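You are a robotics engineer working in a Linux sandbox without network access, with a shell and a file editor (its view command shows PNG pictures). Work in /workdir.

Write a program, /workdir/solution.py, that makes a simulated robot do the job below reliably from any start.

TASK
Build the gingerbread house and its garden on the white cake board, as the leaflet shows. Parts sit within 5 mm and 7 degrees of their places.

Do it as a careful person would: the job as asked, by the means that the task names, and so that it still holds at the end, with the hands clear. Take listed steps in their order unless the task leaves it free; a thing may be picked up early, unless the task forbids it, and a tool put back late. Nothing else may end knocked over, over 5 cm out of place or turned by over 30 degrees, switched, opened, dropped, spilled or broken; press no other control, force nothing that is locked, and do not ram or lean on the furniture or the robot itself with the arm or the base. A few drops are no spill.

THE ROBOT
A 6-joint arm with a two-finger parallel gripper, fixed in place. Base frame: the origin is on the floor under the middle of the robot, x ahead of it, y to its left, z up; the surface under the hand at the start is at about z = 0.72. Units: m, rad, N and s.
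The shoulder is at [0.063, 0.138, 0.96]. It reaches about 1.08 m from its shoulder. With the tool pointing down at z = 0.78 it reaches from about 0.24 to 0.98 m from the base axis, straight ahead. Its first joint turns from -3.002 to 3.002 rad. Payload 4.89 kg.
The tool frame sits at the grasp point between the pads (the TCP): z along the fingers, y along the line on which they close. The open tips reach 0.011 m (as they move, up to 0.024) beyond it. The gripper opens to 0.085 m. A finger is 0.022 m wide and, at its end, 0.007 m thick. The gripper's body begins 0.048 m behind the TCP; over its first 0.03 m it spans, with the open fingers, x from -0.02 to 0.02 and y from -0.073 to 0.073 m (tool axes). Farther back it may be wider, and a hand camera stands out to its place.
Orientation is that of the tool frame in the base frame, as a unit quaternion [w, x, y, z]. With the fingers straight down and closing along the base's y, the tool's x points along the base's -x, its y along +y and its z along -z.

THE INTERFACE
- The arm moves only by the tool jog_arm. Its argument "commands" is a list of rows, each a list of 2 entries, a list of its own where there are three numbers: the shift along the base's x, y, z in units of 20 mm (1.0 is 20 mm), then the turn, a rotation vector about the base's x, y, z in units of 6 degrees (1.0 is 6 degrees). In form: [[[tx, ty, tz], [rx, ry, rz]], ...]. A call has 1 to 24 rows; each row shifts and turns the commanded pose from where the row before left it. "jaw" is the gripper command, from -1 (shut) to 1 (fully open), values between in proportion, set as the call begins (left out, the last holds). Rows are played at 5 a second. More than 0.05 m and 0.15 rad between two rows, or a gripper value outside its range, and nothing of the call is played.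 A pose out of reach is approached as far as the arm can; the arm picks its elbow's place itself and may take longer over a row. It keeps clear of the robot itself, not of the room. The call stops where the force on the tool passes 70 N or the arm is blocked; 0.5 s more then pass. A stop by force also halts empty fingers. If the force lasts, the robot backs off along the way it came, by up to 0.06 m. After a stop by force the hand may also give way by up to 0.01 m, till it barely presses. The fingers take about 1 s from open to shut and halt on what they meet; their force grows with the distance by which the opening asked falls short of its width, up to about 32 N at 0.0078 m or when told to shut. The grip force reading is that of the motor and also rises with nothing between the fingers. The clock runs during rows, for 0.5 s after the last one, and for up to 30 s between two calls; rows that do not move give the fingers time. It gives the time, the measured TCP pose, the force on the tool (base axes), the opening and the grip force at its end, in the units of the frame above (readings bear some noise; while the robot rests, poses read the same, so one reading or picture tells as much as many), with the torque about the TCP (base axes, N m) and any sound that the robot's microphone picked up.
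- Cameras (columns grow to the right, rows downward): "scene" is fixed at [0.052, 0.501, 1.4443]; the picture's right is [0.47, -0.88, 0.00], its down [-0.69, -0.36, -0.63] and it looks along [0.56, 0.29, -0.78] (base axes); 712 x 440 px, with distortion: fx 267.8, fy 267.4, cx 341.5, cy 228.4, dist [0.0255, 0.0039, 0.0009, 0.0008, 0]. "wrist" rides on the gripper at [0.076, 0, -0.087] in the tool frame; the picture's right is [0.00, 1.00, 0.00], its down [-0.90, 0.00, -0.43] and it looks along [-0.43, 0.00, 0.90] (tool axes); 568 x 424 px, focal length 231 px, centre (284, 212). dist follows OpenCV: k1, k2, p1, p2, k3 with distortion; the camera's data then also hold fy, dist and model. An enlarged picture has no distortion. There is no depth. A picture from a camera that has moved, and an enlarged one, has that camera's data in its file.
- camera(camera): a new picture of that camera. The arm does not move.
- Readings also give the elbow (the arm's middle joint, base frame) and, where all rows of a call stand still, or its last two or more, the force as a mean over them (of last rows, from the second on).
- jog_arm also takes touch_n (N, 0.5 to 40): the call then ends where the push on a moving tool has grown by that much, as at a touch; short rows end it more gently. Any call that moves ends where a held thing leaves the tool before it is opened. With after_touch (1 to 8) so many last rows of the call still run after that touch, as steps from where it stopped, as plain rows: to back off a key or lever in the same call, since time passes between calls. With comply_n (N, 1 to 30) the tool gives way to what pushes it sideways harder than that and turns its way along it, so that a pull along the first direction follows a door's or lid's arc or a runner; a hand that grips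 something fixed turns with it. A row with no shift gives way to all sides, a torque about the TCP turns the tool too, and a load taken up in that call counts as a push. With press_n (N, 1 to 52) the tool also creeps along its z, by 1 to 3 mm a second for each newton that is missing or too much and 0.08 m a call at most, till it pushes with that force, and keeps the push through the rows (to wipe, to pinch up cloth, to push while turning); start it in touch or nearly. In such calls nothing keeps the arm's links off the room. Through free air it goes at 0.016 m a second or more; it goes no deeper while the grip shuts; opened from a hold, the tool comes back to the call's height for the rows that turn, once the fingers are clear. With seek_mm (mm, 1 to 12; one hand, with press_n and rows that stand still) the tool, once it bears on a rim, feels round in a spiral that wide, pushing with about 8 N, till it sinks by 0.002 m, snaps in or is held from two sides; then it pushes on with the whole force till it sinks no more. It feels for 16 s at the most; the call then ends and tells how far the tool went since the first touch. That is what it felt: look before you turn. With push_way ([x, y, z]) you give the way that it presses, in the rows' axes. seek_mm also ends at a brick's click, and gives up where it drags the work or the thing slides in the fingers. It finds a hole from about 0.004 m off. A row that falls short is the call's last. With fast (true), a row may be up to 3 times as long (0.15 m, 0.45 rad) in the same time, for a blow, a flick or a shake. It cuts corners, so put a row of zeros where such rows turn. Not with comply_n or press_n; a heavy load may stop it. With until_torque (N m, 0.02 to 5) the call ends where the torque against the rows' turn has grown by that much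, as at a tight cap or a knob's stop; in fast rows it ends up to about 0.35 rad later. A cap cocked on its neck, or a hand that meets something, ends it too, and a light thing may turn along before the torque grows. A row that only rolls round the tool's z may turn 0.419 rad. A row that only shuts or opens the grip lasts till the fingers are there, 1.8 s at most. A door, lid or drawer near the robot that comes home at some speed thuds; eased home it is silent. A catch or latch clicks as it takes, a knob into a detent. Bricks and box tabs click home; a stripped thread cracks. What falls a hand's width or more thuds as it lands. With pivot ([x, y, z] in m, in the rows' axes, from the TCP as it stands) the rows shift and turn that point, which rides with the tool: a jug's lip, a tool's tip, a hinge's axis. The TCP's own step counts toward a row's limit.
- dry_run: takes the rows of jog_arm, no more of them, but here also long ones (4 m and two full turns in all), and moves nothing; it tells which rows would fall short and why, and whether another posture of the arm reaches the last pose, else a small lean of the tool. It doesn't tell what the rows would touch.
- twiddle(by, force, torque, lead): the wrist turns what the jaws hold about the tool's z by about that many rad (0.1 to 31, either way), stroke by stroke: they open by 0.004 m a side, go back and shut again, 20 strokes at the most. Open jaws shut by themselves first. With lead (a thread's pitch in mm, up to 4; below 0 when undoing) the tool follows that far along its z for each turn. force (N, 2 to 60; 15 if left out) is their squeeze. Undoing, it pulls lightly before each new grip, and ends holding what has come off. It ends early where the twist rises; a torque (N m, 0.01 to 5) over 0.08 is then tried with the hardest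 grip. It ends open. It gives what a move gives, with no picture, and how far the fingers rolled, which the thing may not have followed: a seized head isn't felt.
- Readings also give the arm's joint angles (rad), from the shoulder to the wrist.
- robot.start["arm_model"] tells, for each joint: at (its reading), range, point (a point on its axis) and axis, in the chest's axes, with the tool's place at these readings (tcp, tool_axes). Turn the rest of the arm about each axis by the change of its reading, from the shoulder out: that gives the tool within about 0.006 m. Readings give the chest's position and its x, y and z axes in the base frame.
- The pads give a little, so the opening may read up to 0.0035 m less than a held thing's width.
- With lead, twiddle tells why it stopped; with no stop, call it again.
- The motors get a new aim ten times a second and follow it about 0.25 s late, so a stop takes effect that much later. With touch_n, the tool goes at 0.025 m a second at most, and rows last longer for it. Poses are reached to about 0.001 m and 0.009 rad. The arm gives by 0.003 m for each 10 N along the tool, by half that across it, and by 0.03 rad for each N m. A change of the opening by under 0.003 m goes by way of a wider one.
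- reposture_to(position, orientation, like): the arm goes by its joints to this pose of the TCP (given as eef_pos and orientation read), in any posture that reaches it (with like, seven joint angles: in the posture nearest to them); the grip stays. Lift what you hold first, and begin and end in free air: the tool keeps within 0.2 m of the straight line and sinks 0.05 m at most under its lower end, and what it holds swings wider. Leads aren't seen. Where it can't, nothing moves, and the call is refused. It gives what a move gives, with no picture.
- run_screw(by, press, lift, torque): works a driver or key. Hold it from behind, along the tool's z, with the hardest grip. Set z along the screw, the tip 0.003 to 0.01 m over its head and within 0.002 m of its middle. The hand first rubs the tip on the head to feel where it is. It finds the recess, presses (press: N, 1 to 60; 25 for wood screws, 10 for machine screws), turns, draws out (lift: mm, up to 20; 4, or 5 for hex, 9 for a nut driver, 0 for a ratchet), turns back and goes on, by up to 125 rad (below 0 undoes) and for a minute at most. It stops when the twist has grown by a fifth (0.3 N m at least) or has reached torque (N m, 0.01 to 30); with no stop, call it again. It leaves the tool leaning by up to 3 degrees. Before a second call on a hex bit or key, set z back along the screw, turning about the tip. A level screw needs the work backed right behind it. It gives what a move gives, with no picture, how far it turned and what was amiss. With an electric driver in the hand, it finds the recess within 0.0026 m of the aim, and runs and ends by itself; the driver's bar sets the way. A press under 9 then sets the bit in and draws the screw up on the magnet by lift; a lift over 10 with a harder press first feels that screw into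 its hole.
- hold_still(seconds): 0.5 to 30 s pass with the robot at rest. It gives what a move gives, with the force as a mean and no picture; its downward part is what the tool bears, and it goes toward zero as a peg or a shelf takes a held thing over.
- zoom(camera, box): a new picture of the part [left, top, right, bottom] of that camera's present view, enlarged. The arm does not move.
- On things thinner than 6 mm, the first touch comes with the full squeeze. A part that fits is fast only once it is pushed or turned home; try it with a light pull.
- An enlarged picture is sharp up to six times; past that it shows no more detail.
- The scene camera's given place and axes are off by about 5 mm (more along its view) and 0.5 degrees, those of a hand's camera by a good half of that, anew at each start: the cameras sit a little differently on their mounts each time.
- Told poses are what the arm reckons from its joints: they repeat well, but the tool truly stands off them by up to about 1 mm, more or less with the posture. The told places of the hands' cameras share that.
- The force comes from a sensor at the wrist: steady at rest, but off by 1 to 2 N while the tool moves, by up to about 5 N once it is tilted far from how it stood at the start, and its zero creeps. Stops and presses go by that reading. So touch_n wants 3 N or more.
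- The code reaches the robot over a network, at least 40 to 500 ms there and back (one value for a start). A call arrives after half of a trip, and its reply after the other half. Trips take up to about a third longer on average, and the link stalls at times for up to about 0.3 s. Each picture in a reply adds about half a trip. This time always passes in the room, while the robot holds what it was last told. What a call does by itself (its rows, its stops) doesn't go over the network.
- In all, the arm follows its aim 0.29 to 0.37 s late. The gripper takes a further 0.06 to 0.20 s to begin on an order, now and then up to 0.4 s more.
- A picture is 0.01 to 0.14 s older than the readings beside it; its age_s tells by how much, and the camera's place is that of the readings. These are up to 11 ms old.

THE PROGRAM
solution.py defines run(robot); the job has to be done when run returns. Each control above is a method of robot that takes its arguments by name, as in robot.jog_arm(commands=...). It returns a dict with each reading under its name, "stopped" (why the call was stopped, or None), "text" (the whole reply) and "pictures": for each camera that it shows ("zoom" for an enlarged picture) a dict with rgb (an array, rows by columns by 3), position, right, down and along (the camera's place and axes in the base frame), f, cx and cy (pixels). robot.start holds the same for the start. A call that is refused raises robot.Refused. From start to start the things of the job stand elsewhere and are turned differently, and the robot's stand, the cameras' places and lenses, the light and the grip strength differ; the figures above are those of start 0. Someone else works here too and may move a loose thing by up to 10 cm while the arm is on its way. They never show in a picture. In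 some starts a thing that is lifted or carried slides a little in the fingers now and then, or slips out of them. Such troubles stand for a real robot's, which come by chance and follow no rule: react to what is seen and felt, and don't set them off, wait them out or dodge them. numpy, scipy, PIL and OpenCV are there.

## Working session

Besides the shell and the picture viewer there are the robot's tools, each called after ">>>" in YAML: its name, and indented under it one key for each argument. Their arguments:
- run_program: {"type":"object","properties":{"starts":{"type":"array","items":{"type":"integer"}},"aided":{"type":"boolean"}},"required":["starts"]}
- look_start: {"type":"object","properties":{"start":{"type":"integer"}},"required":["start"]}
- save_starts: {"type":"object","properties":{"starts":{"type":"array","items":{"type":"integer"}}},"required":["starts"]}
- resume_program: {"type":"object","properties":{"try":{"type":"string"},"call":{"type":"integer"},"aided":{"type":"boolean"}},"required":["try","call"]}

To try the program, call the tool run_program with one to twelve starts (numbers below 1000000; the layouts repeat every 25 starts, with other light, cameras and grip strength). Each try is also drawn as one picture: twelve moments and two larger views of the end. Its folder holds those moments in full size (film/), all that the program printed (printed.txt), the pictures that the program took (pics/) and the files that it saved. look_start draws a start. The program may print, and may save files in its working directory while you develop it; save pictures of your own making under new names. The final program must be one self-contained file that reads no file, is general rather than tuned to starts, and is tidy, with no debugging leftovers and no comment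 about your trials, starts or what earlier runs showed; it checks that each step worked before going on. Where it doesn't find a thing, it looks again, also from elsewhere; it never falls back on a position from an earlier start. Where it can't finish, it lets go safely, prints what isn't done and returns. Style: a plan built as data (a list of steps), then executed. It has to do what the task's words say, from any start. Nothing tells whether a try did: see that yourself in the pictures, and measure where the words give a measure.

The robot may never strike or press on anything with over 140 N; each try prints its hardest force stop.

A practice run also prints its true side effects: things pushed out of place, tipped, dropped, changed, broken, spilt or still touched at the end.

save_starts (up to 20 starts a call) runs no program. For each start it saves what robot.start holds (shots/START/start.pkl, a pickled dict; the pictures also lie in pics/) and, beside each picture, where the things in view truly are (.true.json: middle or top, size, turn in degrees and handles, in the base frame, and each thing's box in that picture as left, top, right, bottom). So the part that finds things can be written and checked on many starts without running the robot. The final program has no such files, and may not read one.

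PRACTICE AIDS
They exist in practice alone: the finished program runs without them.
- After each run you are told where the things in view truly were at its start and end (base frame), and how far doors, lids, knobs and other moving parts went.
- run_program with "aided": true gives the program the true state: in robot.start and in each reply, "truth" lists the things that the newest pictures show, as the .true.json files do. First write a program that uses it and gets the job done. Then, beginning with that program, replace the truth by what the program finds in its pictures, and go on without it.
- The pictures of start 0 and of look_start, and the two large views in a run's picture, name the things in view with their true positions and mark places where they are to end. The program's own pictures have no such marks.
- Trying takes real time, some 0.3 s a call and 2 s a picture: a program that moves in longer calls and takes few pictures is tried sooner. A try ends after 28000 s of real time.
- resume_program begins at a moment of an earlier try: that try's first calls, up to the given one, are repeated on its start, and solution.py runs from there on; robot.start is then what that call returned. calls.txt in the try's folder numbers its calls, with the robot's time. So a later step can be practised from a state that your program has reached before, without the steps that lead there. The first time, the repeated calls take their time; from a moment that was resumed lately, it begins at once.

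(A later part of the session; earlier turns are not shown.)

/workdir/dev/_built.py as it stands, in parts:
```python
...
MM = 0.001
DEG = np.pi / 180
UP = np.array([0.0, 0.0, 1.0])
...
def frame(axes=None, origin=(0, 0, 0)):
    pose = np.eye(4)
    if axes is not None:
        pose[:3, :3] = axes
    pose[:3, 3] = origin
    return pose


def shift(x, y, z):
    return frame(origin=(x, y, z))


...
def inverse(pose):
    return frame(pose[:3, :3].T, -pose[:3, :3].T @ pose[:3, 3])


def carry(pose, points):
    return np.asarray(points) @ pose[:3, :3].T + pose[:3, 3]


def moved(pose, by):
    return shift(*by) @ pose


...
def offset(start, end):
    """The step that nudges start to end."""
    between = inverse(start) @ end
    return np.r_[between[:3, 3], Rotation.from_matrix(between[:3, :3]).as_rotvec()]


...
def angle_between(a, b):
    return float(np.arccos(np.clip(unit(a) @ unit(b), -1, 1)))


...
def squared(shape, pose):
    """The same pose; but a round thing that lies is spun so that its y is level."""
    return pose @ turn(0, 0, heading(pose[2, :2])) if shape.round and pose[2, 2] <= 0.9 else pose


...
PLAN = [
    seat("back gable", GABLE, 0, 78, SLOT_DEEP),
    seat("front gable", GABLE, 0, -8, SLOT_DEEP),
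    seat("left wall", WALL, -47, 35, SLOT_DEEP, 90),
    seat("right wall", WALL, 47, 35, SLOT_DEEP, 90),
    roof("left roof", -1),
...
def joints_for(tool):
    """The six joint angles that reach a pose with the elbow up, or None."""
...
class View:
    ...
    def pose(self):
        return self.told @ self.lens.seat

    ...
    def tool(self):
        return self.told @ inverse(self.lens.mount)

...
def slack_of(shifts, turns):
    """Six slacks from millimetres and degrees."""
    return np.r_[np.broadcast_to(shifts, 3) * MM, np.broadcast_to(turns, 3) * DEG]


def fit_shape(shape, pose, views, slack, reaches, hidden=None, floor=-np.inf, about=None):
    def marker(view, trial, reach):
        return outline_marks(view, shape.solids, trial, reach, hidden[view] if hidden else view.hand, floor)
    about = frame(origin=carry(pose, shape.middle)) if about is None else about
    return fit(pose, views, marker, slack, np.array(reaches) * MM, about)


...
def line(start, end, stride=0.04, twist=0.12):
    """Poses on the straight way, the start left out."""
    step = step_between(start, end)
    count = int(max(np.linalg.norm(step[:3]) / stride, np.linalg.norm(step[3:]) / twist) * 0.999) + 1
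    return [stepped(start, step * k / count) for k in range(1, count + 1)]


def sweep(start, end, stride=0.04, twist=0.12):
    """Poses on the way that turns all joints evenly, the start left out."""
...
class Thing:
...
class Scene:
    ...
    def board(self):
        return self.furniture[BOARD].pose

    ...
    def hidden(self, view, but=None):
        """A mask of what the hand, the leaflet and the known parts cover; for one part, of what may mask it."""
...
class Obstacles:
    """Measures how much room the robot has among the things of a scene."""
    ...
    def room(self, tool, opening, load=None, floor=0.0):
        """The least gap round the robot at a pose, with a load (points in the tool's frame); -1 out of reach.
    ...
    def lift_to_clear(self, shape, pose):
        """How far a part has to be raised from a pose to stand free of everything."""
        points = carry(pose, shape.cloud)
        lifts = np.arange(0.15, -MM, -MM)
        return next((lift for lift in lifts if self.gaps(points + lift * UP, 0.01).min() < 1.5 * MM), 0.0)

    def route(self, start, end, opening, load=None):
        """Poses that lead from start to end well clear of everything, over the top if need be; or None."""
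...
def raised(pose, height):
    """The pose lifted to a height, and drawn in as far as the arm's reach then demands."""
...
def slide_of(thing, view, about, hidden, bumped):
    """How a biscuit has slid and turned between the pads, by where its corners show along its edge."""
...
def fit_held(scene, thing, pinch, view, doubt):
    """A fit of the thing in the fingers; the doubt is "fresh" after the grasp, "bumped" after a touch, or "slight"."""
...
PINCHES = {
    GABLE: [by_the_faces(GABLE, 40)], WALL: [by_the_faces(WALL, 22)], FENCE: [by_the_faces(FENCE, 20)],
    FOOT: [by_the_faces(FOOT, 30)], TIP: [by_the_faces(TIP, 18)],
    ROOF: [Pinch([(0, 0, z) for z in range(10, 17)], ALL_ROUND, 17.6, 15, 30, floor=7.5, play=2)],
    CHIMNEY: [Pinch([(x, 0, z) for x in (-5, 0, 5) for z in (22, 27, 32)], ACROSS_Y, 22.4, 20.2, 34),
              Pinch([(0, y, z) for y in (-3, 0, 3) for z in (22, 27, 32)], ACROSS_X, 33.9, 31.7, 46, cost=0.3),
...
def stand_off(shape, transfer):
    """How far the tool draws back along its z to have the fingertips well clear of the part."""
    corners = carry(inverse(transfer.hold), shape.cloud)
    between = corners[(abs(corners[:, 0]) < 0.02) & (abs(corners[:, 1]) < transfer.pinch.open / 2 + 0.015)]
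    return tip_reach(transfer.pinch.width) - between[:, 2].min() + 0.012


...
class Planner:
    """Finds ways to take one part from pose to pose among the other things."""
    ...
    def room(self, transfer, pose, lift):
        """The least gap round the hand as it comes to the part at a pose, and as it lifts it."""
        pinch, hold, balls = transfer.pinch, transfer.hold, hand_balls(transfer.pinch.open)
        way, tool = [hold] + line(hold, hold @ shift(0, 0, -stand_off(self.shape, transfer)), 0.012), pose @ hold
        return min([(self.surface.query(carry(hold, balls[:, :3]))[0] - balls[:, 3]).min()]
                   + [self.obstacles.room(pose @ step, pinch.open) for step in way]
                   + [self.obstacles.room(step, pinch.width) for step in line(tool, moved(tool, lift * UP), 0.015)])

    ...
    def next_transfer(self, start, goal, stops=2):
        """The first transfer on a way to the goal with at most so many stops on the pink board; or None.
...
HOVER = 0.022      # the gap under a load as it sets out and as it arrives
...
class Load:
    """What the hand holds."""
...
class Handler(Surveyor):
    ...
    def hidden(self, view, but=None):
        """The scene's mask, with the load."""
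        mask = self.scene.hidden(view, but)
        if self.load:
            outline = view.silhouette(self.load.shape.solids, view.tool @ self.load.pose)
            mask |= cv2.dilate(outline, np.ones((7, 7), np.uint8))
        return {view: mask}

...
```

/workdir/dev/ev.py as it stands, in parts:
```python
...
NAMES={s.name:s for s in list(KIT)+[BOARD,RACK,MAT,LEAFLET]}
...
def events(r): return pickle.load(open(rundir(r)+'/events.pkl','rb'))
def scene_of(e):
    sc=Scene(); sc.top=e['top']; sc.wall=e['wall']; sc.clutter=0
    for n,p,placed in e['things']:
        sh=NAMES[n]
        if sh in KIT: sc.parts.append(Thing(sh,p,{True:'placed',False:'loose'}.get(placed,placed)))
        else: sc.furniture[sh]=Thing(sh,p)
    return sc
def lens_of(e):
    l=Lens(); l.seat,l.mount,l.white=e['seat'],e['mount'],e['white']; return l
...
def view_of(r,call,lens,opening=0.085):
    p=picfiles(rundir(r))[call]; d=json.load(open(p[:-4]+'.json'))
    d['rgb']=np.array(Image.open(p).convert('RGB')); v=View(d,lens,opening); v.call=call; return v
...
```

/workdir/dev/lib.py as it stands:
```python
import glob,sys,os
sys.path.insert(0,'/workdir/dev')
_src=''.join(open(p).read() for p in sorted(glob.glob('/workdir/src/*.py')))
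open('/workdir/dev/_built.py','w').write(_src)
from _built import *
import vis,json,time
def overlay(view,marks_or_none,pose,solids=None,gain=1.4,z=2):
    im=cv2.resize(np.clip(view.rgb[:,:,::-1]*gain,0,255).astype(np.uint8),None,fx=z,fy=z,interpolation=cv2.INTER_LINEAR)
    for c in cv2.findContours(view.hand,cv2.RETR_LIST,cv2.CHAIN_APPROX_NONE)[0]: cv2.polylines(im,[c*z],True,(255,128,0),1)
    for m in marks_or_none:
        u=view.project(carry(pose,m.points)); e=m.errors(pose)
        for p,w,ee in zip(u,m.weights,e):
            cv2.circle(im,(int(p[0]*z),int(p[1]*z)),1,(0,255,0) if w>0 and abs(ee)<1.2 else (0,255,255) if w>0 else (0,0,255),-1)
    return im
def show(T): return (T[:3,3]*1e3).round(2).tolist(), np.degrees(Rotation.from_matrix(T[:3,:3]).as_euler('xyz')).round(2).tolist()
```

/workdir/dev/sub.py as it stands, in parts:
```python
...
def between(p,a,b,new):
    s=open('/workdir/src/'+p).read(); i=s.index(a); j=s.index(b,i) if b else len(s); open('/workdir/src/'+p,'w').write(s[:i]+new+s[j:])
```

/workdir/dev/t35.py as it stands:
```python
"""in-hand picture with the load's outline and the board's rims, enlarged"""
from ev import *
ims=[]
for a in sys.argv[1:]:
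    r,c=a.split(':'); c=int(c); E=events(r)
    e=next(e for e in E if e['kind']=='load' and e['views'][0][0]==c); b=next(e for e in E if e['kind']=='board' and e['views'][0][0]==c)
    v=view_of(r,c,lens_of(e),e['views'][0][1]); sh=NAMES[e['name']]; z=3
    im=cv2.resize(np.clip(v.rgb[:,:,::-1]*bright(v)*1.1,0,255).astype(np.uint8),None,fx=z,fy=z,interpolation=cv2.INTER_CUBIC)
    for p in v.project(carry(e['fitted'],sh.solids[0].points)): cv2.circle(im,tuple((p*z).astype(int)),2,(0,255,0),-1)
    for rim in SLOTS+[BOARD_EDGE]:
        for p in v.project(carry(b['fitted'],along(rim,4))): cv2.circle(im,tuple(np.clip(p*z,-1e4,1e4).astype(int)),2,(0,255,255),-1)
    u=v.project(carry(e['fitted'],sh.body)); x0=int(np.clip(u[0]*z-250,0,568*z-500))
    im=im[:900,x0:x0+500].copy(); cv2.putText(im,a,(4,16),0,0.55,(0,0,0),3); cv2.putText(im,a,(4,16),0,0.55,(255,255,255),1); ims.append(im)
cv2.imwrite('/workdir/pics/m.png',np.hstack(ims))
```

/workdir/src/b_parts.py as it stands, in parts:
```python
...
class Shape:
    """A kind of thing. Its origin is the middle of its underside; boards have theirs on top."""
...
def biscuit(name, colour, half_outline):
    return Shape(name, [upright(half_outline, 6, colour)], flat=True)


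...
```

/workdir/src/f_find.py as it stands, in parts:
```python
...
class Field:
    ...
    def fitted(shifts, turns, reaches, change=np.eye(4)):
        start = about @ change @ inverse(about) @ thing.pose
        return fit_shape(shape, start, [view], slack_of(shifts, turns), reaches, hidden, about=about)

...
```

View /workdir/pics/m.png

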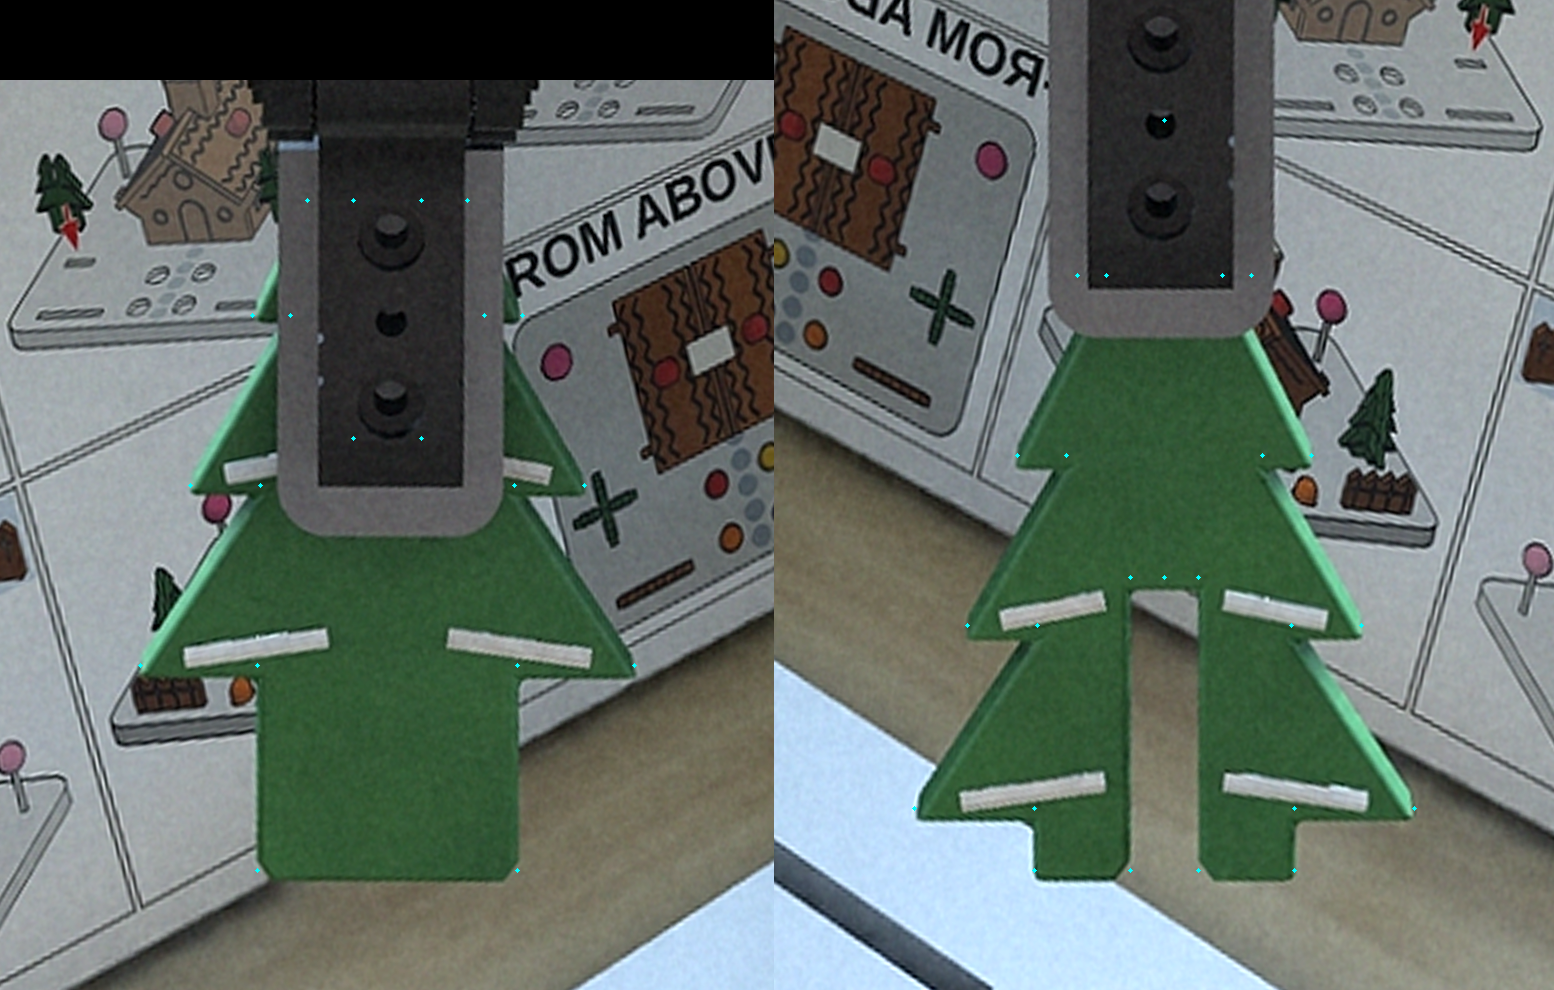

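```bash
cd /workdir/dev; python3 t37.py ../runs/030_start0 "wall" "gable"; python3 - <<'E'
import cv2
i=cv2.imread('/workdir/pics/m.png'); cv2.imwrite('/workdir/pics/m.png',cv2.resize(i,None,fx=0.75,fy=0.75,interpolation=cv2.INTER_AREA))
E
```

```text
['fence', 'tree foot', 'wall', 'gable', 'tree tip']
wall 138 199 [ 3.38907052 -3.79321503 -1.45917745 19.54121667  8.77589957 -2.62405193]
gable 202 248 [ 4.26093314 -3.12209626 -1.9803286   3.39304337  5.27278643 12.87138521]
```

View /workdir/pics/m.png

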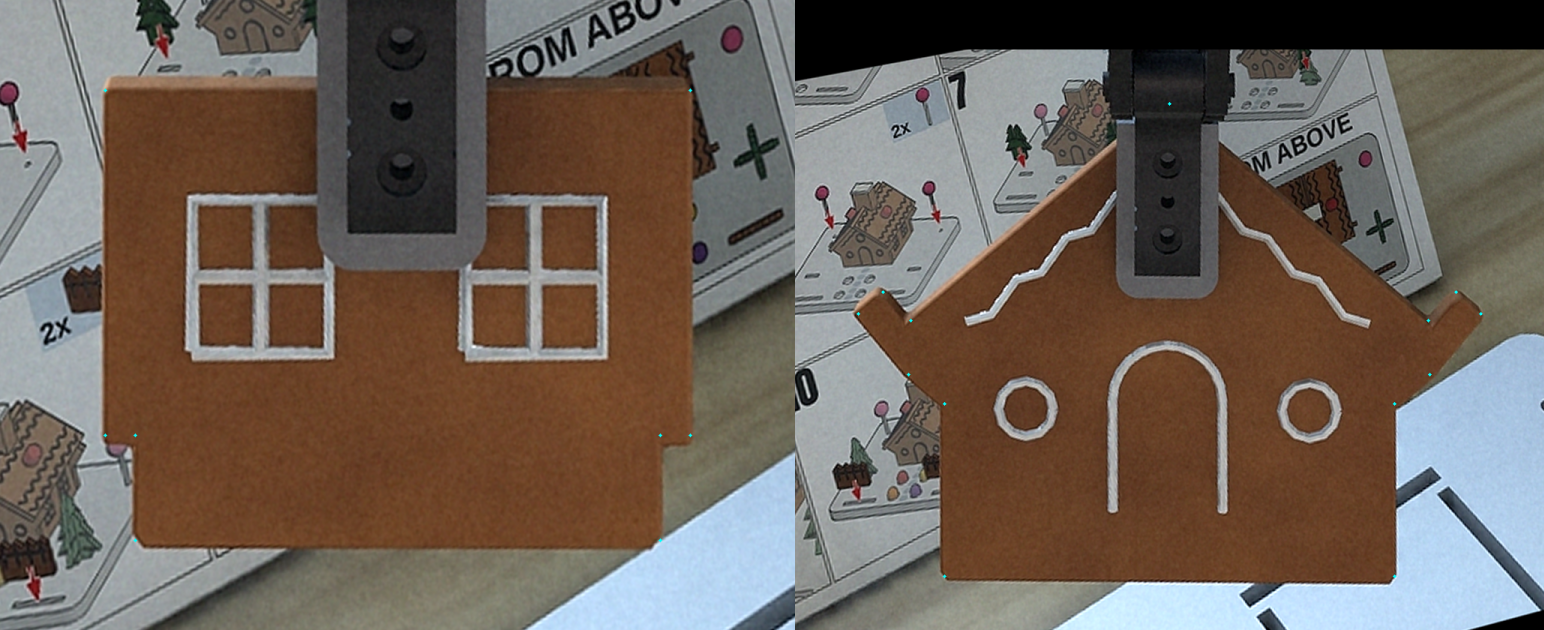

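```bash
cd /workdir/dev; python3 - <<'E'
from sub import *
between('b_parts.py','GABLE = biscuit(','ROOF = Shape(','''GABLE = biscuit("gable", "brown", [(48.5, 0), (50, 1.5), (50, 38.2), (57.9, 44.8), (69.2, 58.3), (63.7, 63.1),
                                    (57.5, 56.7), (0, 105)])
WALL = biscuit("wall", "brown", [(33.5, 0), (35, 1.5), (35, 14), (39, 14), (39, 60)])
FENCE = biscuit("fence", "brown", [(28.5, 0), (30, 1.5), (30, 37.1), (22.5, 44), (15, 37.1), (7.5, 44), (0, 37.1)])
FOOT = biscuit("tree foot", "green", [(11.5, 0), (13, 1.5), (13, 20.5), (24.7, 20.5), (12.7, 38.5), (19.7, 38.5),
                                      (9.7, 55.5), (13.5, 55.5), (8, 67), (4.9, 67), (3.4, 65.5), (3.4, 43.2)])
TIP = biscuit("tree tip", "green", [(0, 29.3), (3.4, 29.3), (3.4, 1.5), (4.9, 0), (13, 0), (13, 6.2), (25, 6.2),
                                    (12.7, 24.5), (19.7, 24.5), (9.8, 41.5), (14.7, 41.5), (5.8, 59.5), (8.7, 59.5),
                                    (0, 75)])
''')
E
cat sub.py t24.py; grep -n -A14 '^GABLE' ../src/b_parts.py | tail -6
```

```text
def sub(p,a,b,n=1):
    s=open('/workdir/src/'+p).read(); assert s.count(a)>=1,(p,a); open('/workdir/src/'+p,'w').write(s.replace(a,b) if n==0 else s.replace(a,b,n))
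def between(p,a,b,new):
    s=open('/workdir/src/'+p).read(); i=s.index(a); j=s.index(b,i) if b else len(s); open('/workdir/src/'+p,'w').write(s[:i]+new+s[j:])
"""slides of all logged in-hand pictures, each against the pose at the grasp"""
from ev import *
for r in sorted(glob.glob('/workdir/runs/%s*'%sys.argv[1])):
    if not os.path.exists(r+'/events.pkl'): continue
    E=events(r); out=[]; first=None; quiet=0
    for e in E:
        if e['kind']=='attempt': first=None; n=0
        if e['kind']=='load' and NAMES[e['name']].flat:
            c,op=e['views'][0]; v=view_of(r,c,lens_of(e),op); sh=NAMES[e['name']]
            if first is None: first=inverse(v.tool)@e['prior']
            th=Thing(sh,v.tool@first); pinch=PINCHES[sh][0]
            about=frame(v.tool[:3,:3],carry(th.pose,pinch.spots.mean(0)))
            t=time.time(); s=slide_of(th,v,about,scene_of(e).hidden(v,th),n>1); n+=1; dt=time.time()-t
            o=offset(np.eye(4),s); f=fit_held(scene_of(e),th,pinch,v,'bumped' if n>2 else 'fresh')
            first=inverse(v.tool)@f.pose
            if abs(o).max()>0: out.append('%d%s(%.1f %.1f %.1f|%.2f)'%(c,e['name'][:1],o[0]*1e3,o[2]*1e3,o[4]/DEG,f.share))
            else: quiet+=1
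    print(r[-12:],'quiet',quiet,*out)
print(dt)
70-ROOF = Shape("roof", [slab(rectangle(74, 120), 0, 6, "brown", 0.6),
71-                      lathe([(9, 6), (9, 17), (7.5, 19)], "red")])
72-CHIMNEY = Shape("chimney", [upright([(0, 12.8), (16.9, 0), (16.9, 39)], 22.3, "brown", 0.3),
73-                            slab(rectangle(33.9, 22.4), 39, 43.2, "white", 0.6)])
74-BALL, BALL_AT = 11, 61
75-LOLLIPOP = Shape("lollipop", [lathe([(BALL * np.sin(a), BALL_AT - BALL * np.cos(a))
```

```bash
cd /workdir/dev; time python3 t24.py 028 | cut -c1-420; cat > t38.py <<'E'
"""fresh in-hand fits: along shift by shape"""
from ev import *
for r in sorted(glob.glob('/workdir/runs/%s*'%sys.argv[1])):
    E=events(r); out={}; first=None
    for e in E:
        if e['kind']=='attempt': first=None
        if e['kind']=='load' and NAMES[e['name']].flat and first is None:
            c,op=e['views'][0]; v=view_of(r,c,lens_of(e),op); sh=NAMES[e['name']]
            first=inverse(v.tool)@e['prior']
            th=Thing(sh,v.tool@first); pinch=PINCHES[sh][0]
            f=fit_held(scene_of(e),th,pinch,v,'fresh'); d=(inverse(v.tool)@f.pose)[:3,3]-first[:3,3]; o=(inverse(v.tool)@e['fitted'])[:3,3]-first[:3,3]
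            out.setdefault(sh.name,[]).append('%.1f/%.1f'%(o[0]*1e3,d[0]*1e3))
    print(r[-3:],*['%s %s;'%(k[-4:],' '.join(x[:3])) for k,x in out.items()])
E
python3 t38.py 028
```

```text
028_start600 quiet 23 131w(-0.3 -0.6 7.2|0.98)
028_start603 quiet 23
028_start608 quiet 40 105w(-0.6 17.1 0.3|0.78) 821f(-0.3 -1.8 7.2|1.00) 897f(0.6 -0.6 2.1|0.98) 987f(-0.0 -1.2 4.5|1.00)
028_start609 quiet 27 51g(-0.0 1.8 0.0|1.00) 818f(0.3 3.0 0.0|0.94) 861f(0.3 4.5 3.0|0.98)
028_start614 quiet 21
028_start617 quiet 20
028_start619 quiet 32 794f(-0.6 -1.2 2.7|1.00) 860f(-2.1 -1.2 11.1|1.00) 869f(-0.6 -0.3 3.6|1.00) 901f(-0.0 -0.3 0.9|1.00)
028_start622 quiet 26 104w(0.6 6.3 0.0|0.94) 402t(-0.0 2.7 -0.3|0.40) 587f(0.9 3.0 0.0|0.82) 624f(-0.6 -2.4 1.5|1.00) 634f(-1.5 -0.0 5.7|0.98) 642f(-0.6 -0.0 2.4|0.98) 694f(0.6 4.8 0.0|0.82) 741f(-0.0 -1.5 4.2|1.00) 749f(-0.6 -1.5 7.5|0.99) 759f(-0.0 3.0 -1.2|0.93) 793f(-0.9 -1.8 7.2|0.98) 802f(-0.9 -0.6 1.8|1.00) 808f(0.3 4.5 -3.0|0.98)
0.03763294219970703
600 able -0.6/-0.6 -0.1/-0.1; wall -0.0/-0.0 -0.2/-0.3; foot -0.8/-0.8 -0.4/-0.5;  tip -0.6/-0.6 -0.4/-0.2; ence -0.7/-0.6 -0.8/-0.7;
603 able -0.5/-0.5 -0.3/-0.3; wall -0.2/-0.2 -0.6/-0.6; foot -0.7/-0.7 -0.6/-0.6;  tip -0.2/-0.2 0.1/0.1; ence -1.1/-0.7 -0.4/-0.4;
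608 able -0.2/-0.2 0.1/-1.2; wall -0.3/-0.3 -0.5/-0.6; foot -0.9/-0.9 -0.4/-0.4;  tip -0.5/-0.5 0.1/0.1; ence -0.6/-0.2 -1.0/-0.7 -0.9/-0.5;
609 able 0.9/0.9 1.1/1.1; wall 0.5/0.5 0.6/0.7; foot 0.8/0.8 0.5/0.5;  tip -0.9/-0.9 -0.5/-0.5; ence 0.4/0.9 0.2/0.7 0.3/0.8;
614 able 0.1/0.1 0.1/0.1; wall -0.4/-0.4 0.2/0.2; foot -0.1/-0.1 -0.1/-0.1;  tip 0.1/0.1 -0.0/-0.0; ence -0.4/0.2 -0.6/-0.1;
617 able -0.4/-0.4 -0.6/-0.6; wall -0.5/-0.5 -0.5/-0.6; foot -1.8/-0.6 -0.7/-0.8;  tip 0.1/0.1 -0.4/-0.4; ence 0.2/-0.7 -1.4/-0.9;
619 able -0.7/-0.7 -0.6/-0.6; wall -0.5/-0.2 -0.8/-0.6; foot -2.1/-0.6 -2.5/-0.8;  tip -0.3/-0.3 -0.1/-0.1; ence -1.0/-0.5 -0.8/-0.8 -0.8/-0.6;
622 able 1.2/1.2 1.0/1.0; wall 0.7/0.7 0.9/0.9; foot 0.8/0.8 0.4/0.4;  tip 0.2/0.2 -0.6/-0.6; ence 0.6/0.9 0.3/0.8 -0.2/0.6;
real	0m28.024s
user	0m25.131s
sys	0m2.821s
```

```bash
cd /workdir/dev; python3 t35.py 622:402 622:380 622:694
```

```text
(no output)
```

View /workdir/pics/m.png

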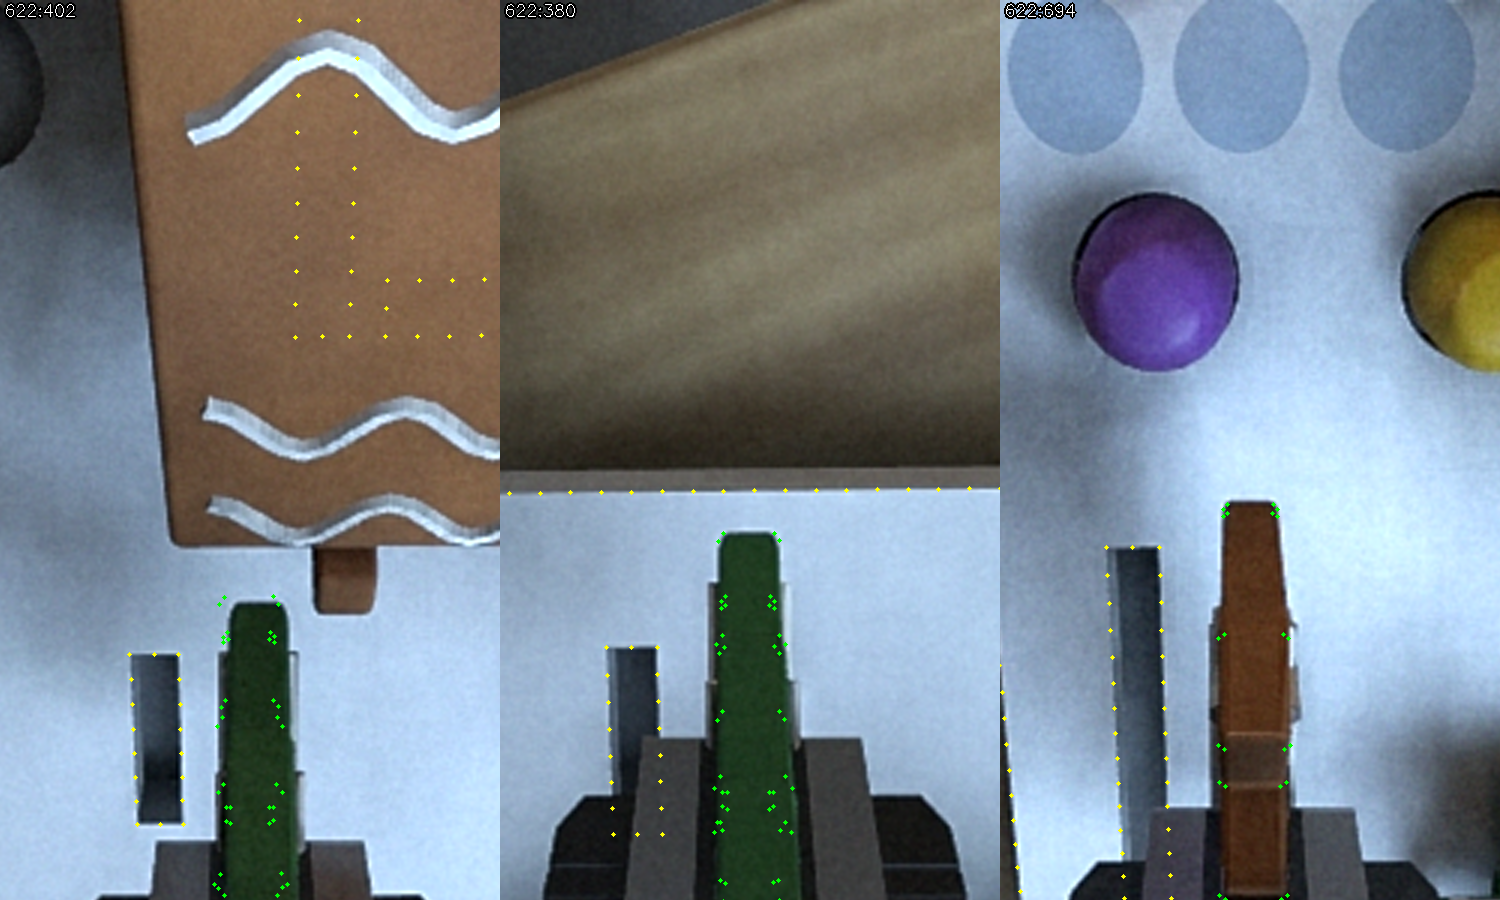

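```bash
cd /workdir/dev; cat > t39.py <<'E'
from ev import *
for r in sorted(sum([glob.glob('/workdir/runs/%s*'%a) for a in sys.argv[1:]],[])):
    if not os.path.exists(r+'/events.pkl'): continue
    E=events(r); out=[]; first=None
    for e in E:
        if e['kind']=='attempt': first=None; n=0
        if e['kind']=='load' and NAMES[e['name']].flat:
            c,op=e['views'][0]; v=view_of(r,c,lens_of(e),op); sh=NAMES[e['name']]
            if first is None: first=inverse(v.tool)@e['prior']
            th=Thing(sh,v.tool@first); pinch=PINCHES[sh][0]; sc=scene_of(e); hid=sc.hidden(v,th)
            about=frame(v.tool[:3,:3],carry(th.pose,pinch.spots.mean(0)))
            s=slide_of(th,v,about,hid,n>1); n+=1
            o=offset(np.eye(4),s); f=fit_held(sc,th,pinch,v,'bumped' if n>2 else 'fresh')
            g=fit_shape(sh,th.pose,[v],slack_of((2,1,0.4),(0.15,0.15,1)),(2,1,0.4),{v:hid},about=about)
            first=inverse(v.tool)@f.pose
            if (abs(o).max()>0 and n<3) or f.share<0.7: out.append('%d%s(%.1f %.1f %.1f|%d/%d vs %d/%d)'%(c,e['name'][-4:],o[0]*1e3,o[2]*1e3,o[4]/DEG,f.count,f.sought,g.count,g.sought))
    print(r[-12:],*out)
E
python3 t39.py 028 027 026 023
```

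```text
023_start550 133wall(-0.0 -1.5 1.2|67/74 vs 66/69)
023_start551 84able(1.2 -1.5 0.0|84/93 vs 84/96)
023_start552 122able(-0.6 3.0 0.0|91/92 vs 91/97) 168wall(-0.0 -4.8 0.0|48/48 vs 44/50) 192wall(-1.2 1.8 0.9|47/48 vs 41/47) 524 tip(0.3 3.6 0.0|46/46 vs 43/45) 556 tip(-0.0 1.2 -0.6|70/77 vs 66/75)
023_start553 356foot(0.0 0.0 0.0|30/50 vs 30/50)
023_start554
023_start558
023_start559
023_start562
026_start550 131wall(-0.3 2.1 0.3|60/69 vs 54/70) 157wall(0.0 0.0 0.0|42/63 vs 42/57) 164wall(0.3 3.0 0.6|37/57 vs 35/59) 170wall(0.0 0.0 0.0|33/58 vs 39/57)
026_start553 93wall(0.3 6.6 0.0|42/51 vs 40/50) 95wall(0.0 0.0 0.0|46/66 vs 46/66)
026_start554 436foot(-1.5 -2.4 0.0|35/44 vs 37/55)
026_start559 206wall(0.3 2.4 0.6|52/52 vs 43/51)
027_start575
027_start576 109foot(0.3 15.9 0.0|28/57 vs 29/49) 111foot(0.0 0.0 0.0|45/90 vs 45/90) 171foot(0.0 0.0 0.0|45/87 vs 46/87) 248foot(0.0 0.0 0.0|47/93 vs 47/93)
027_start578 437ence(0.6 3.6 0.0|60/62 vs 51/62)
027_start587 115foot(0.0 0.0 0.0|32/47 vs 32/47)
028_start600 95wall(0.0 0.0 0.0|29/50 vs 29/50)
028_start603
028_start608 105wall(-0.6 17.1 0.3|36/46 vs 27/51) 577foot(0.0 0.0 0.0|27/47 vs 27/47)
028_start609 51able(-0.0 1.8 0.0|103/103 vs 99/105) 344foot(0.0 0.0 0.0|36/52 vs 36/52)
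028_start614
028_start617 154wall(0.0 0.0 0.0|30/45 vs 30/45) 156wall(0.0 0.0 0.0|41/60 vs 41/60) 321foot(0.0 0.0 0.0|25/50 vs 25/50)
028_start619
028_start622 76able(0.0 0.0 0.0|71/102 vs 71/102) 104wall(0.6 6.3 0.0|48/51 vs 44/52) 380foot(0.0 0.0 0.0|33/48 vs 33/48) 402foot(-0.0 2.7 -0.3|23/57 vs 37/53) 587ence(0.9 3.0 0.0|31/38 vs 27/38) 694ence(0.6 4.8 0.0|36/44 vs 30/42)
```

```bash
cd /workdir/dev; python3 - <<'E'
from sub import *
between('f_find.py','''        if doubt == "fresh":
            return fitted((2, 1, 0.4)''','''    if doubt == "slight":
        found''','''        slack = ((2, 1, 0.4), (0.15, 0.15, 1)) if doubt == "fresh" else ((0.7, 0.4, 0.3), (0.1, 0.1, 0.4))
        slid, stayed = (fitted(*slack, (2, 1, 0.4), change) for change in (slide, np.eye(4)))
        return stayed if stayed.count > 1.25 * slid.count else slid
''')
E
cat > only.py <<'E'

PLAN[:] = [s for s in PLAN if s.shape in (FENCE, FOOT)]
E
./mk.sh dev/spy.py dev/only.py; python3 st.py 028 'gumdrop|chimney|roof' | cut -c1-200; cat t28.py t21.py
```

```text
600 smooth 17 END c734 t1513 real 2013
603 c391 red gumdrop TR: no part for it can be found and reached
603 c393 red gumdrop TR: no part for it can be found and reached
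603 c395 red gumdrop TR: no part for it can be found and reached
603 smooth 6 FAILED red gumdrop no part for it can be found and reached END c559 t1284 real 1799
608 c176 R roof 20>20 TR: its part was not under the hand
608 c186 R roof TR: its part was not where it had been
608 c194 R roof 19>20 TR: the fingers met something
608 c207 R roof 20>20 TR: the fingers met something
608 c681 yellow gumdrop 8>10 L693(-0.1 0.0 -0.0|-0.0 -0.1 0.0) @3.9 @0.2 T 0.7/0.3
608 c713 orange gumdrop 1>0 L725(0.5 -0.0 0.3|-0.0 0.1 -0.0) @5.1 @1.2 T 0.6/0.1
608 c749 purple gumdrop 17>20 L761(-0.6 -0.0 0.1|-0.0 -0.3 0.0) @4.0 @0.4 T 0.9/0.1
608 smooth 15 FAILED chimney its part did not come to sit right END c1066 t1970 real 2644
609 c148 L roof 20>20 TR: its part was not under the hand
609 c154 L roof TR: its part was not where it had been
609 c407 red gumdrop 23>20 TR: no free way PB L421(-0.9 0.3 0.2|-0.0 -0.1 -0.1) @-0.9
609 c426 red gumdrop 24>20 TR: no free way PB L440(-1.1 0.3 0.2|-0.1 -0.5 -0.2) @-0.4
609 c445 red gumdrop 23>20 TR: no free way PB L459(-0.6 0.3 0.2|0.3 -0.8 0.0) @-0.3
609 c488 yellow gumdrop 19>20 TR: no free way
609 c492 yellow gumdrop 17>20 TR: no free way PB L506(-0.5 0.2 0.3|0.9 -0.9 -0.2) @0.1
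609 c511 yellow gumdrop 16>20 TR: no free way
609 c516 yellow gumdrop 15>20 TR: no free way PB L530(-0.2 0.2 0.3|0.8 -0.4 -0.2) @-0.0
609 c535 yellow gumdrop 15>20 TR: no free way PB L550(0.1 0.3 -0.4|-1.1 2.9 -0.5) @0.8
609 c555 yellow gumdrop 15>20 TR: no free way PB L571(-0.0 0.3 -0.3|-0.9 3.0 -0.4) @0.7
609 c576 yellow gumdrop 15>20 TR: no free way PB L591(-0.3 0.2 0.3|0.7 -0.6 -0.2) @0.1
609 c596 yellow gumdrop 15>20 TR: no free way PB L610(-0.4 0.2 0.4|0.7 -0.7 -0.2) @-0.0
609 c615 yellow gumdrop 14>20 TR: no free way PB L629(-0.2 0.2 0.2|0.8 -0.8 -0.2) @-0.1
609 c634 yellow gumdrop 14>20 TR: no free way PB L648(-0.7 0.2 0.3|0.9 -0.9 -0.2) @0.0
609 c653 yellow gumdrop 14>20 TR: no free way PB L667(-0.4 0.2 0.3|0.7 -0.7 -0.2) @-0.2
609 c672 yellow gumdrop 14>20 TR: no free way PB
609 smooth 6 FAILED yellow gumdrop no free way END c897 t1972 real 2491
614 c168 R roof 19>20 L180(0.7 -0.1 -2.7|1.0 1.5 1.0) @0.1 T 0.7/0.5
614 smooth 7 END c600 t1138 real 1557
617 smooth 7 END c575 t1073 real 1480
619 c438 red gumdrop 19>70 TR: no free way PB L452(0.3 -0.1 -0.0|0.1 -2.2 0.0) @-0.1
619 c456 red gumdrop 20>70 TR: no free way PB L470(0.1 -0.1 0.0|0.1 -1.3 0.5) @-0.2
619 c474 red gumdrop 20>70 TR: no free way PB L488(0.0 -0.0 0.0|0.0 -1.5 0.5) @-0.7
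619 c493 red gumdrop 21>70 TR: no free way PB L507(0.1 -0.1 0.0|0.1 -1.3 0.5) @-0.1
619 c511 red gumdrop 20>70 TR: no free way PB L525(0.0 -0.1 0.1|0.0 -1.6 -0.0) @-0.4
619 c529 red gumdrop 20>70 TR: no free way PB L543(0.1 -0.1 0.2|-0.0 -1.5 -0.1) @-0.4
619 c547 red gumdrop 20>70 TR: no free way PB L561(0.1 -0.1 0.1|-0.0 -1.2 -0.1) @-0.4
619 c565 red gumdrop 20>70 TR: no free way PB L579(-0.1 -0.1 0.1|0.1 -1.2 -0.1) @-0.0
619 c583 red gumdrop 20>70 TR: no free way PB L597(-0.2 -0.1 -0.0|0.1 -1.3 0.3) @-0.1
619 c601 red gumdrop 21>70 TR: no free way PB L615(0.2 -0.0 0.2|0.0 -1.3 0.0) @-0.4
619 c620 red gumdrop 20>70 TR: no free way PB L634(-0.3 -0.1 -0.1|0.0 -1.4 0.1) @-0.2
619 c638 yellow gumdrop 9>10 L651(0.2 0.1 0.3|0.0 -0.3 0.0) @4.0 @0.2 T 0.7/0.1
619 smooth 6 FAILED red gumdrop no free way END c951 t1726 real 2371
622 c154 L roof 20>21 TR: its part was not under the hand
622 c160 L roof TR: its part was not where it had been
622 c167 L roof 20>21 L179(1.0 0.2 2.7|-0.4 -0.8 -1.1) @-0.0 T 1.1/0.3
622 smooth 6 END c822 t1520 real 2196
"""replan all logged no-plan events"""
from ev import *
import cProfile,pstats
for r in sorted(glob.glob('/workdir/runs/%s*'%sys.argv[1])):
    if not os.path.exists(r+'/events.pkl'): continue
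    done=set()
    for e in events(r):
        if e['kind']!='noplan': continue
        key=(e['name'],*np.round(e['prior'][:2,3]*50))
        if key in done: continue
        done.add(key); sc=scene_of(e); th=next(t for t in sc.parts if np.allclose(t.pose,e['prior'])); goal=e['goal']
        t=time.time(); tr=Planner(sc,th).next_transfer(th.pose,goal)
        print(r[-12:],e['calls'],e['name'],'up %.2f'%th.pose[2,2],'%.1fs'%(time.time()-t),tr and ('lean %.0f>%.0f cost %.2f'%(angle_between((th.pose@tr.hold)[:3,2],-UP)/DEG,angle_between((tr.goal@tr.hold)[:3,2],-UP)/DEG,tr.cost)))
from ev import *
E=events(sys.argv[1]); e=[e for e in E if e['kind']=='noplan'][0]; sc=scene_of(e)
th=next(t for t in sc.parts if np.allclose(t.pose,e['prior'])); goal=e['goal']
mat=sc.furniture[MAT].pose
print('on mat',show(inverse(mat)@th.pose),'ball',carry(inverse(mat),th.middle)*1e3, 'wall',sc.wall is not None and carry(inverse(sc.wall),th.middle))
for t in sc.parts:
    if t is not th and th.gaps_to(t).min()<0.05: print(t.shape.name,th.gaps_to(t).min())
P=Planner(sc,th); ob=P.obstacles
pinch=PINCHES[th.shape][0]; out=[]; lift=ob.lift_to_clear(th.shape,th.pose)+0.03; print('lift',lift)
for axes in pinch.axes:
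    rough=frame(axes[:3,:3],pinch.spots.mean(0)-tip_reach(pinch.width)*axes[:3,2]); tool=th.pose@rough
    if abs(tool[2,1])<0.45 and strain(tool)<np.inf:
        hold,c=pads_on(pinch,axes,(th.pose,),ob); out.append((round(float(c),2),round(float(P.toll(pinch,tool)),1),round(float(ob.room(th.pose@hold,pinch.open))*1e3,1),round(float(P.room(Transfer(pinch,hold,th.pose,0),th.pose,lift))*1e3,1),round(angle_between(tool[:3,2],-UP)/DEG),round(float(tool[2,1]),2)))
print(sorted(out)[:20],len(out))
pl=P.parking_places(0); print(len(pl))
for p in pl[:3]: print(len(P.ranked_grasps(th.pose,p)),P.best_transfer(th.pose,p) is not None, P.best_transfer(p,goal) is not None)
axes=min(pinch.axes,key=lambda a:angle_between((th.pose@a)[:3,2],-UP))
reach, middle = tip_reach(pinch.width), pinch.spots.mean(0)
spots = (pinch.spots - middle) @ axes[:3, :3] - PAD_PLACES[:, None]
cover = np.clip(np.minimum(11 * MM - abs(spots[..., 0]), -spots[..., 2]) / (2.5 * MM), 0, 1).mean(1)
tips = np.array([(x * 11 * MM, side * y, 0) for x in (-1, 0, 1) for side in (-1, 1) for y in (pinch.width / 2, pinch.open / 2 + 7 * MM)])
tips = middle + (PAD_PLACES[:, None] + tips) @ axes[:3, :3].T
for k in np.nonzero((abs(PAD_PLACES[:,0])<1e-6)&(PAD_PLACES[:,2]<0.004))[0]:
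    print(PAD_PLACES[k]*1e3,cover[k].round(2),(ob.gaps(carry(th.pose,tips[k]),0.01)*1e3).round(1))
print(mat[2], sc.top)
p=pl[0]; lifts=[ob.lift_to_clear(th.shape,q)+0.03 for q in (th.pose,p)]; n=0
for cost,pinch,axes,rough,end in P.ranked_grasps(th.pose,p)[:14]:
    h,c=pads_on(pinch,axes,(th.pose,),ob)
    print(round(cost,2),round(angle_between((th.pose@rough)[:3,2],-UP)/DEG),[P.possible(pinch,q@rough,axes,q,l) for q,l in zip((th.pose,end),lifts)],c,P.room(Transfer(pinch,h,th.pose,0),th.pose,lifts[0]))
```

```bash
cd /workdir/dev; cat > t40.py <<'E'
"""t40.py RUN:call : replan the attempt that starts there and test its routes"""
from ev import *
for a in sys.argv[1:]:
    r,c=a.split(':'); E=events(r); e=next(e for e in E if e['kind']=='attempt' and e['calls']==int(c)); step=next(s for s in PLAN if s.name==e['step'])
    f=next(x for x in E if x['kind']=='refit' and x['calls']>=int(c)); sc=scene_of(f); th=next(t for t in sc.parts if np.allclose(t.pose,f['prior'])); th.pose=squared(th.shape,f['fitted'])
    goal=sc.board@step.place; t=time.time(); P=Planner(sc,th); tr=P.next_transfer(th.pose,goal)
    print(a,step.name,'%.1fs'%(time.time()-t),'at',show(th.pose),'goal',show(goal)[0],'board yaw',show(sc.board)[1][2])
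    if not tr: print('  NONE'); continue
    ob=P.obstacles; back=shift(0,0,-stand_off(th.shape,tr)); A=th.pose@tr.hold; B=tr.goal@tr.hold
    print('  cost %.2f'%tr.cost,'PARK'*int(np.linalg.norm(tr.goal[:3,3]-goal[:3,3])>MM),'lean %.0f>%.0f'%(angle_between(A[:3,2],-UP)/DEG,angle_between(B[:3,2],-UP)/DEG),'joints',joints_for(A).round(2),joints_for(B).round(2))
    load=Load(th.shape,tr.pinch,inverse(tr.hold),th.pose,A); w=tr.pinch.width
    a2=moved(A,(ob.lift_to_clear(th.shape,th.pose)+HOVER)*UP); b2=moved(B,(ob.lift_to_clear(th.shape,tr.goal)+HOVER)*UP)
    print('  come',Obstacles(sc).route(f['aim'],A@back,tr.pinch.open) is not None,'carry',ob.route(a2,b2,w,load.room) is not None,'rooms',ob.room(a2,w,load.room),ob.room(b2,w,load.room))
    for h in np.arange(0.12,0.42,0.03):
        up,over=(raised(p,sc.top+h) for p in (a2,b2))
        print('   ',round(h,2),*['%.1f'%(1e3*min(ob.room(p,w,load.room,fl) for p in way)) for way,fl in ((line(a2,up,0.01),0),(sweep(up,over,0.015,0.08),0.07),(line(over,b2,0.01),0))],'drawn in',np.linalg.norm(up[:2,3]-a2[:2,3]).round(2),np.linalg.norm(over[:2,3]-b2[:2,3]).round(2))
E
python3 t40.py 609:407 609:492 619:438 603:391
```

```text
609:407 red gumdrop 0.5s at ([356.97, 497.02, 737.65], [-0.04, -0.04, -139.3]) goal [456.1, 411.9, 731.89] board yaw 130.83
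  cost 0.31  lean 0>0 joints [0.8  0.46 1.9  2.36 1.57 0.09] [0.57 0.46 1.93 2.39 1.57 1.43]
  come True carry True rooms 0.01214435242231781 0.011193141080142865
    0.12 12.1 -37.1 11.2 drawn in 0.0 0.0
    0.15 12.1 -9.9 11.2 drawn in 0.0 0.0
    0.18 19.4 12.3 11.2 drawn in 0.0 0.0
    0.21 21.3 20.5 11.2 drawn in 0.0 0.0
    0.24 21.6 67.2 11.2 drawn in 0.0 0.0
    0.27 21.7 67.2 11.2 drawn in 0.0 0.0
    0.3 21.8 67.2 11.2 drawn in 0.0 0.0
    0.33 21.8 67.2 11.2 drawn in 0.0 0.0
    0.36 21.8 67.2 11.2 drawn in 0.0 0.0
    0.39 21.8 67.2 11.2 drawn in 0.0 0.0
609:492 yellow gumdrop 2.3s at ([816.56, 404.49, 718.55], [-3.71, -0.6, -44.85]) goal [427.03, 445.39, 732.23] board yaw 130.86
  cost 3.17  lean 17>20 joints [ 0.33  1.03  1.16  2.47  1.54 -0.2 ] [0.72 0.67 1.67 2.03 1.74 2.65]
  come True carry False rooms 0.009484067466502304 0.006987591355243081
    0.12 3.8 -16.6 1.2 drawn in 0.0 0.0
    0.15 3.8 -13.4 1.0 drawn in 0.0 0.0
    0.18 3.8 -5.4 0.5 drawn in 0.0 0.0
    0.21 3.8 5.1 0.5 drawn in 0.0 0.0
    0.24 3.8 15.4 0.6 drawn in 0.0 0.0
    0.27 3.8 26.9 0.7 drawn in 0.0 0.0
    0.3 3.8 38.2 0.8 drawn in 0.0 0.0
    0.33 3.8 52.4 0.9 drawn in 0.0 0.0
    0.36 3.8 67.2 0.9 drawn in 0.0 0.0
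    0.39 3.8 67.2 1.0 drawn in 0.0 0.0
619:438 red gumdrop 10.5s at ([572.85, 128.06, 737.29], [0.0, -89.34, -43.69]) goal [406.55, 400.26, 732.55] board yaw -130.13
  cost 11.72  lean 19>70 joints [0.15 0.53 2.22 2.96 1.84 0.88] [ 0.92  1.03  1.23  1.15  2.26 -0.3 ]
  come True carry False rooms 0.015406466516904027 0.01513413364466457
    0.12 25.4 -26.4 8.4 drawn in 0.0 0.0
    0.15 25.4 -5.8 8.5 drawn in 0.0 0.0
    0.18 25.4 -3.5 8.6 drawn in 0.0 0.0
    0.21 25.4 4.2 8.5 drawn in 0.0 0.0
    0.24 25.4 8.0 8.5 drawn in 0.0 0.0
    0.27 25.4 5.1 6.0 drawn in 0.0 0.0
    0.3 25.4 2.1 3.1 drawn in 0.0 0.0
    0.33 25.4 -0.9 0.1 drawn in 0.0 0.0
    0.36 25.4 -4.0 -3.0 drawn in 0.0 0.0
    0.39 25.4 -8.4 -6.3 drawn in 0.0 0.0
603:391 red gumdrop 0.5s at ([592.32, 434.2, 737.86], [-0.06, -0.11, -134.82]) goal [487.37, 510.25, 732.42] board yaw -44.84
  cost 0.32  lean 0>0 joints [ 0.49  0.66  1.55  2.21  1.57 -0.3 ] [0.67 0.62 1.63 2.26 1.57 1.45]
  come True carry True rooms 0.011947775072735551 0.0111975771325198
    0.12 11.9 -37.1 11.2 drawn in 0.0 0.0
    0.15 11.9 -9.9 11.2 drawn in 0.0 0.0
    0.18 19.5 6.0 11.2 drawn in 0.0 0.0
    0.21 21.1 17.1 11.2 drawn in 0.0 0.0
    0.24 21.4 67.2 11.2 drawn in 0.0 0.0
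    0.27 21.5 67.2 11.2 drawn in 0.0 0.0
    0.3 21.5 67.2 11.2 drawn in 0.0 0.0
    0.33 21.6 67.2 11.2 drawn in 0.0 0.0
    0.36 21.6 67.2 11.2 drawn in 0.0 0.0
    0.39 21.6 67.2 11.2 drawn in 0.0 0.0
```

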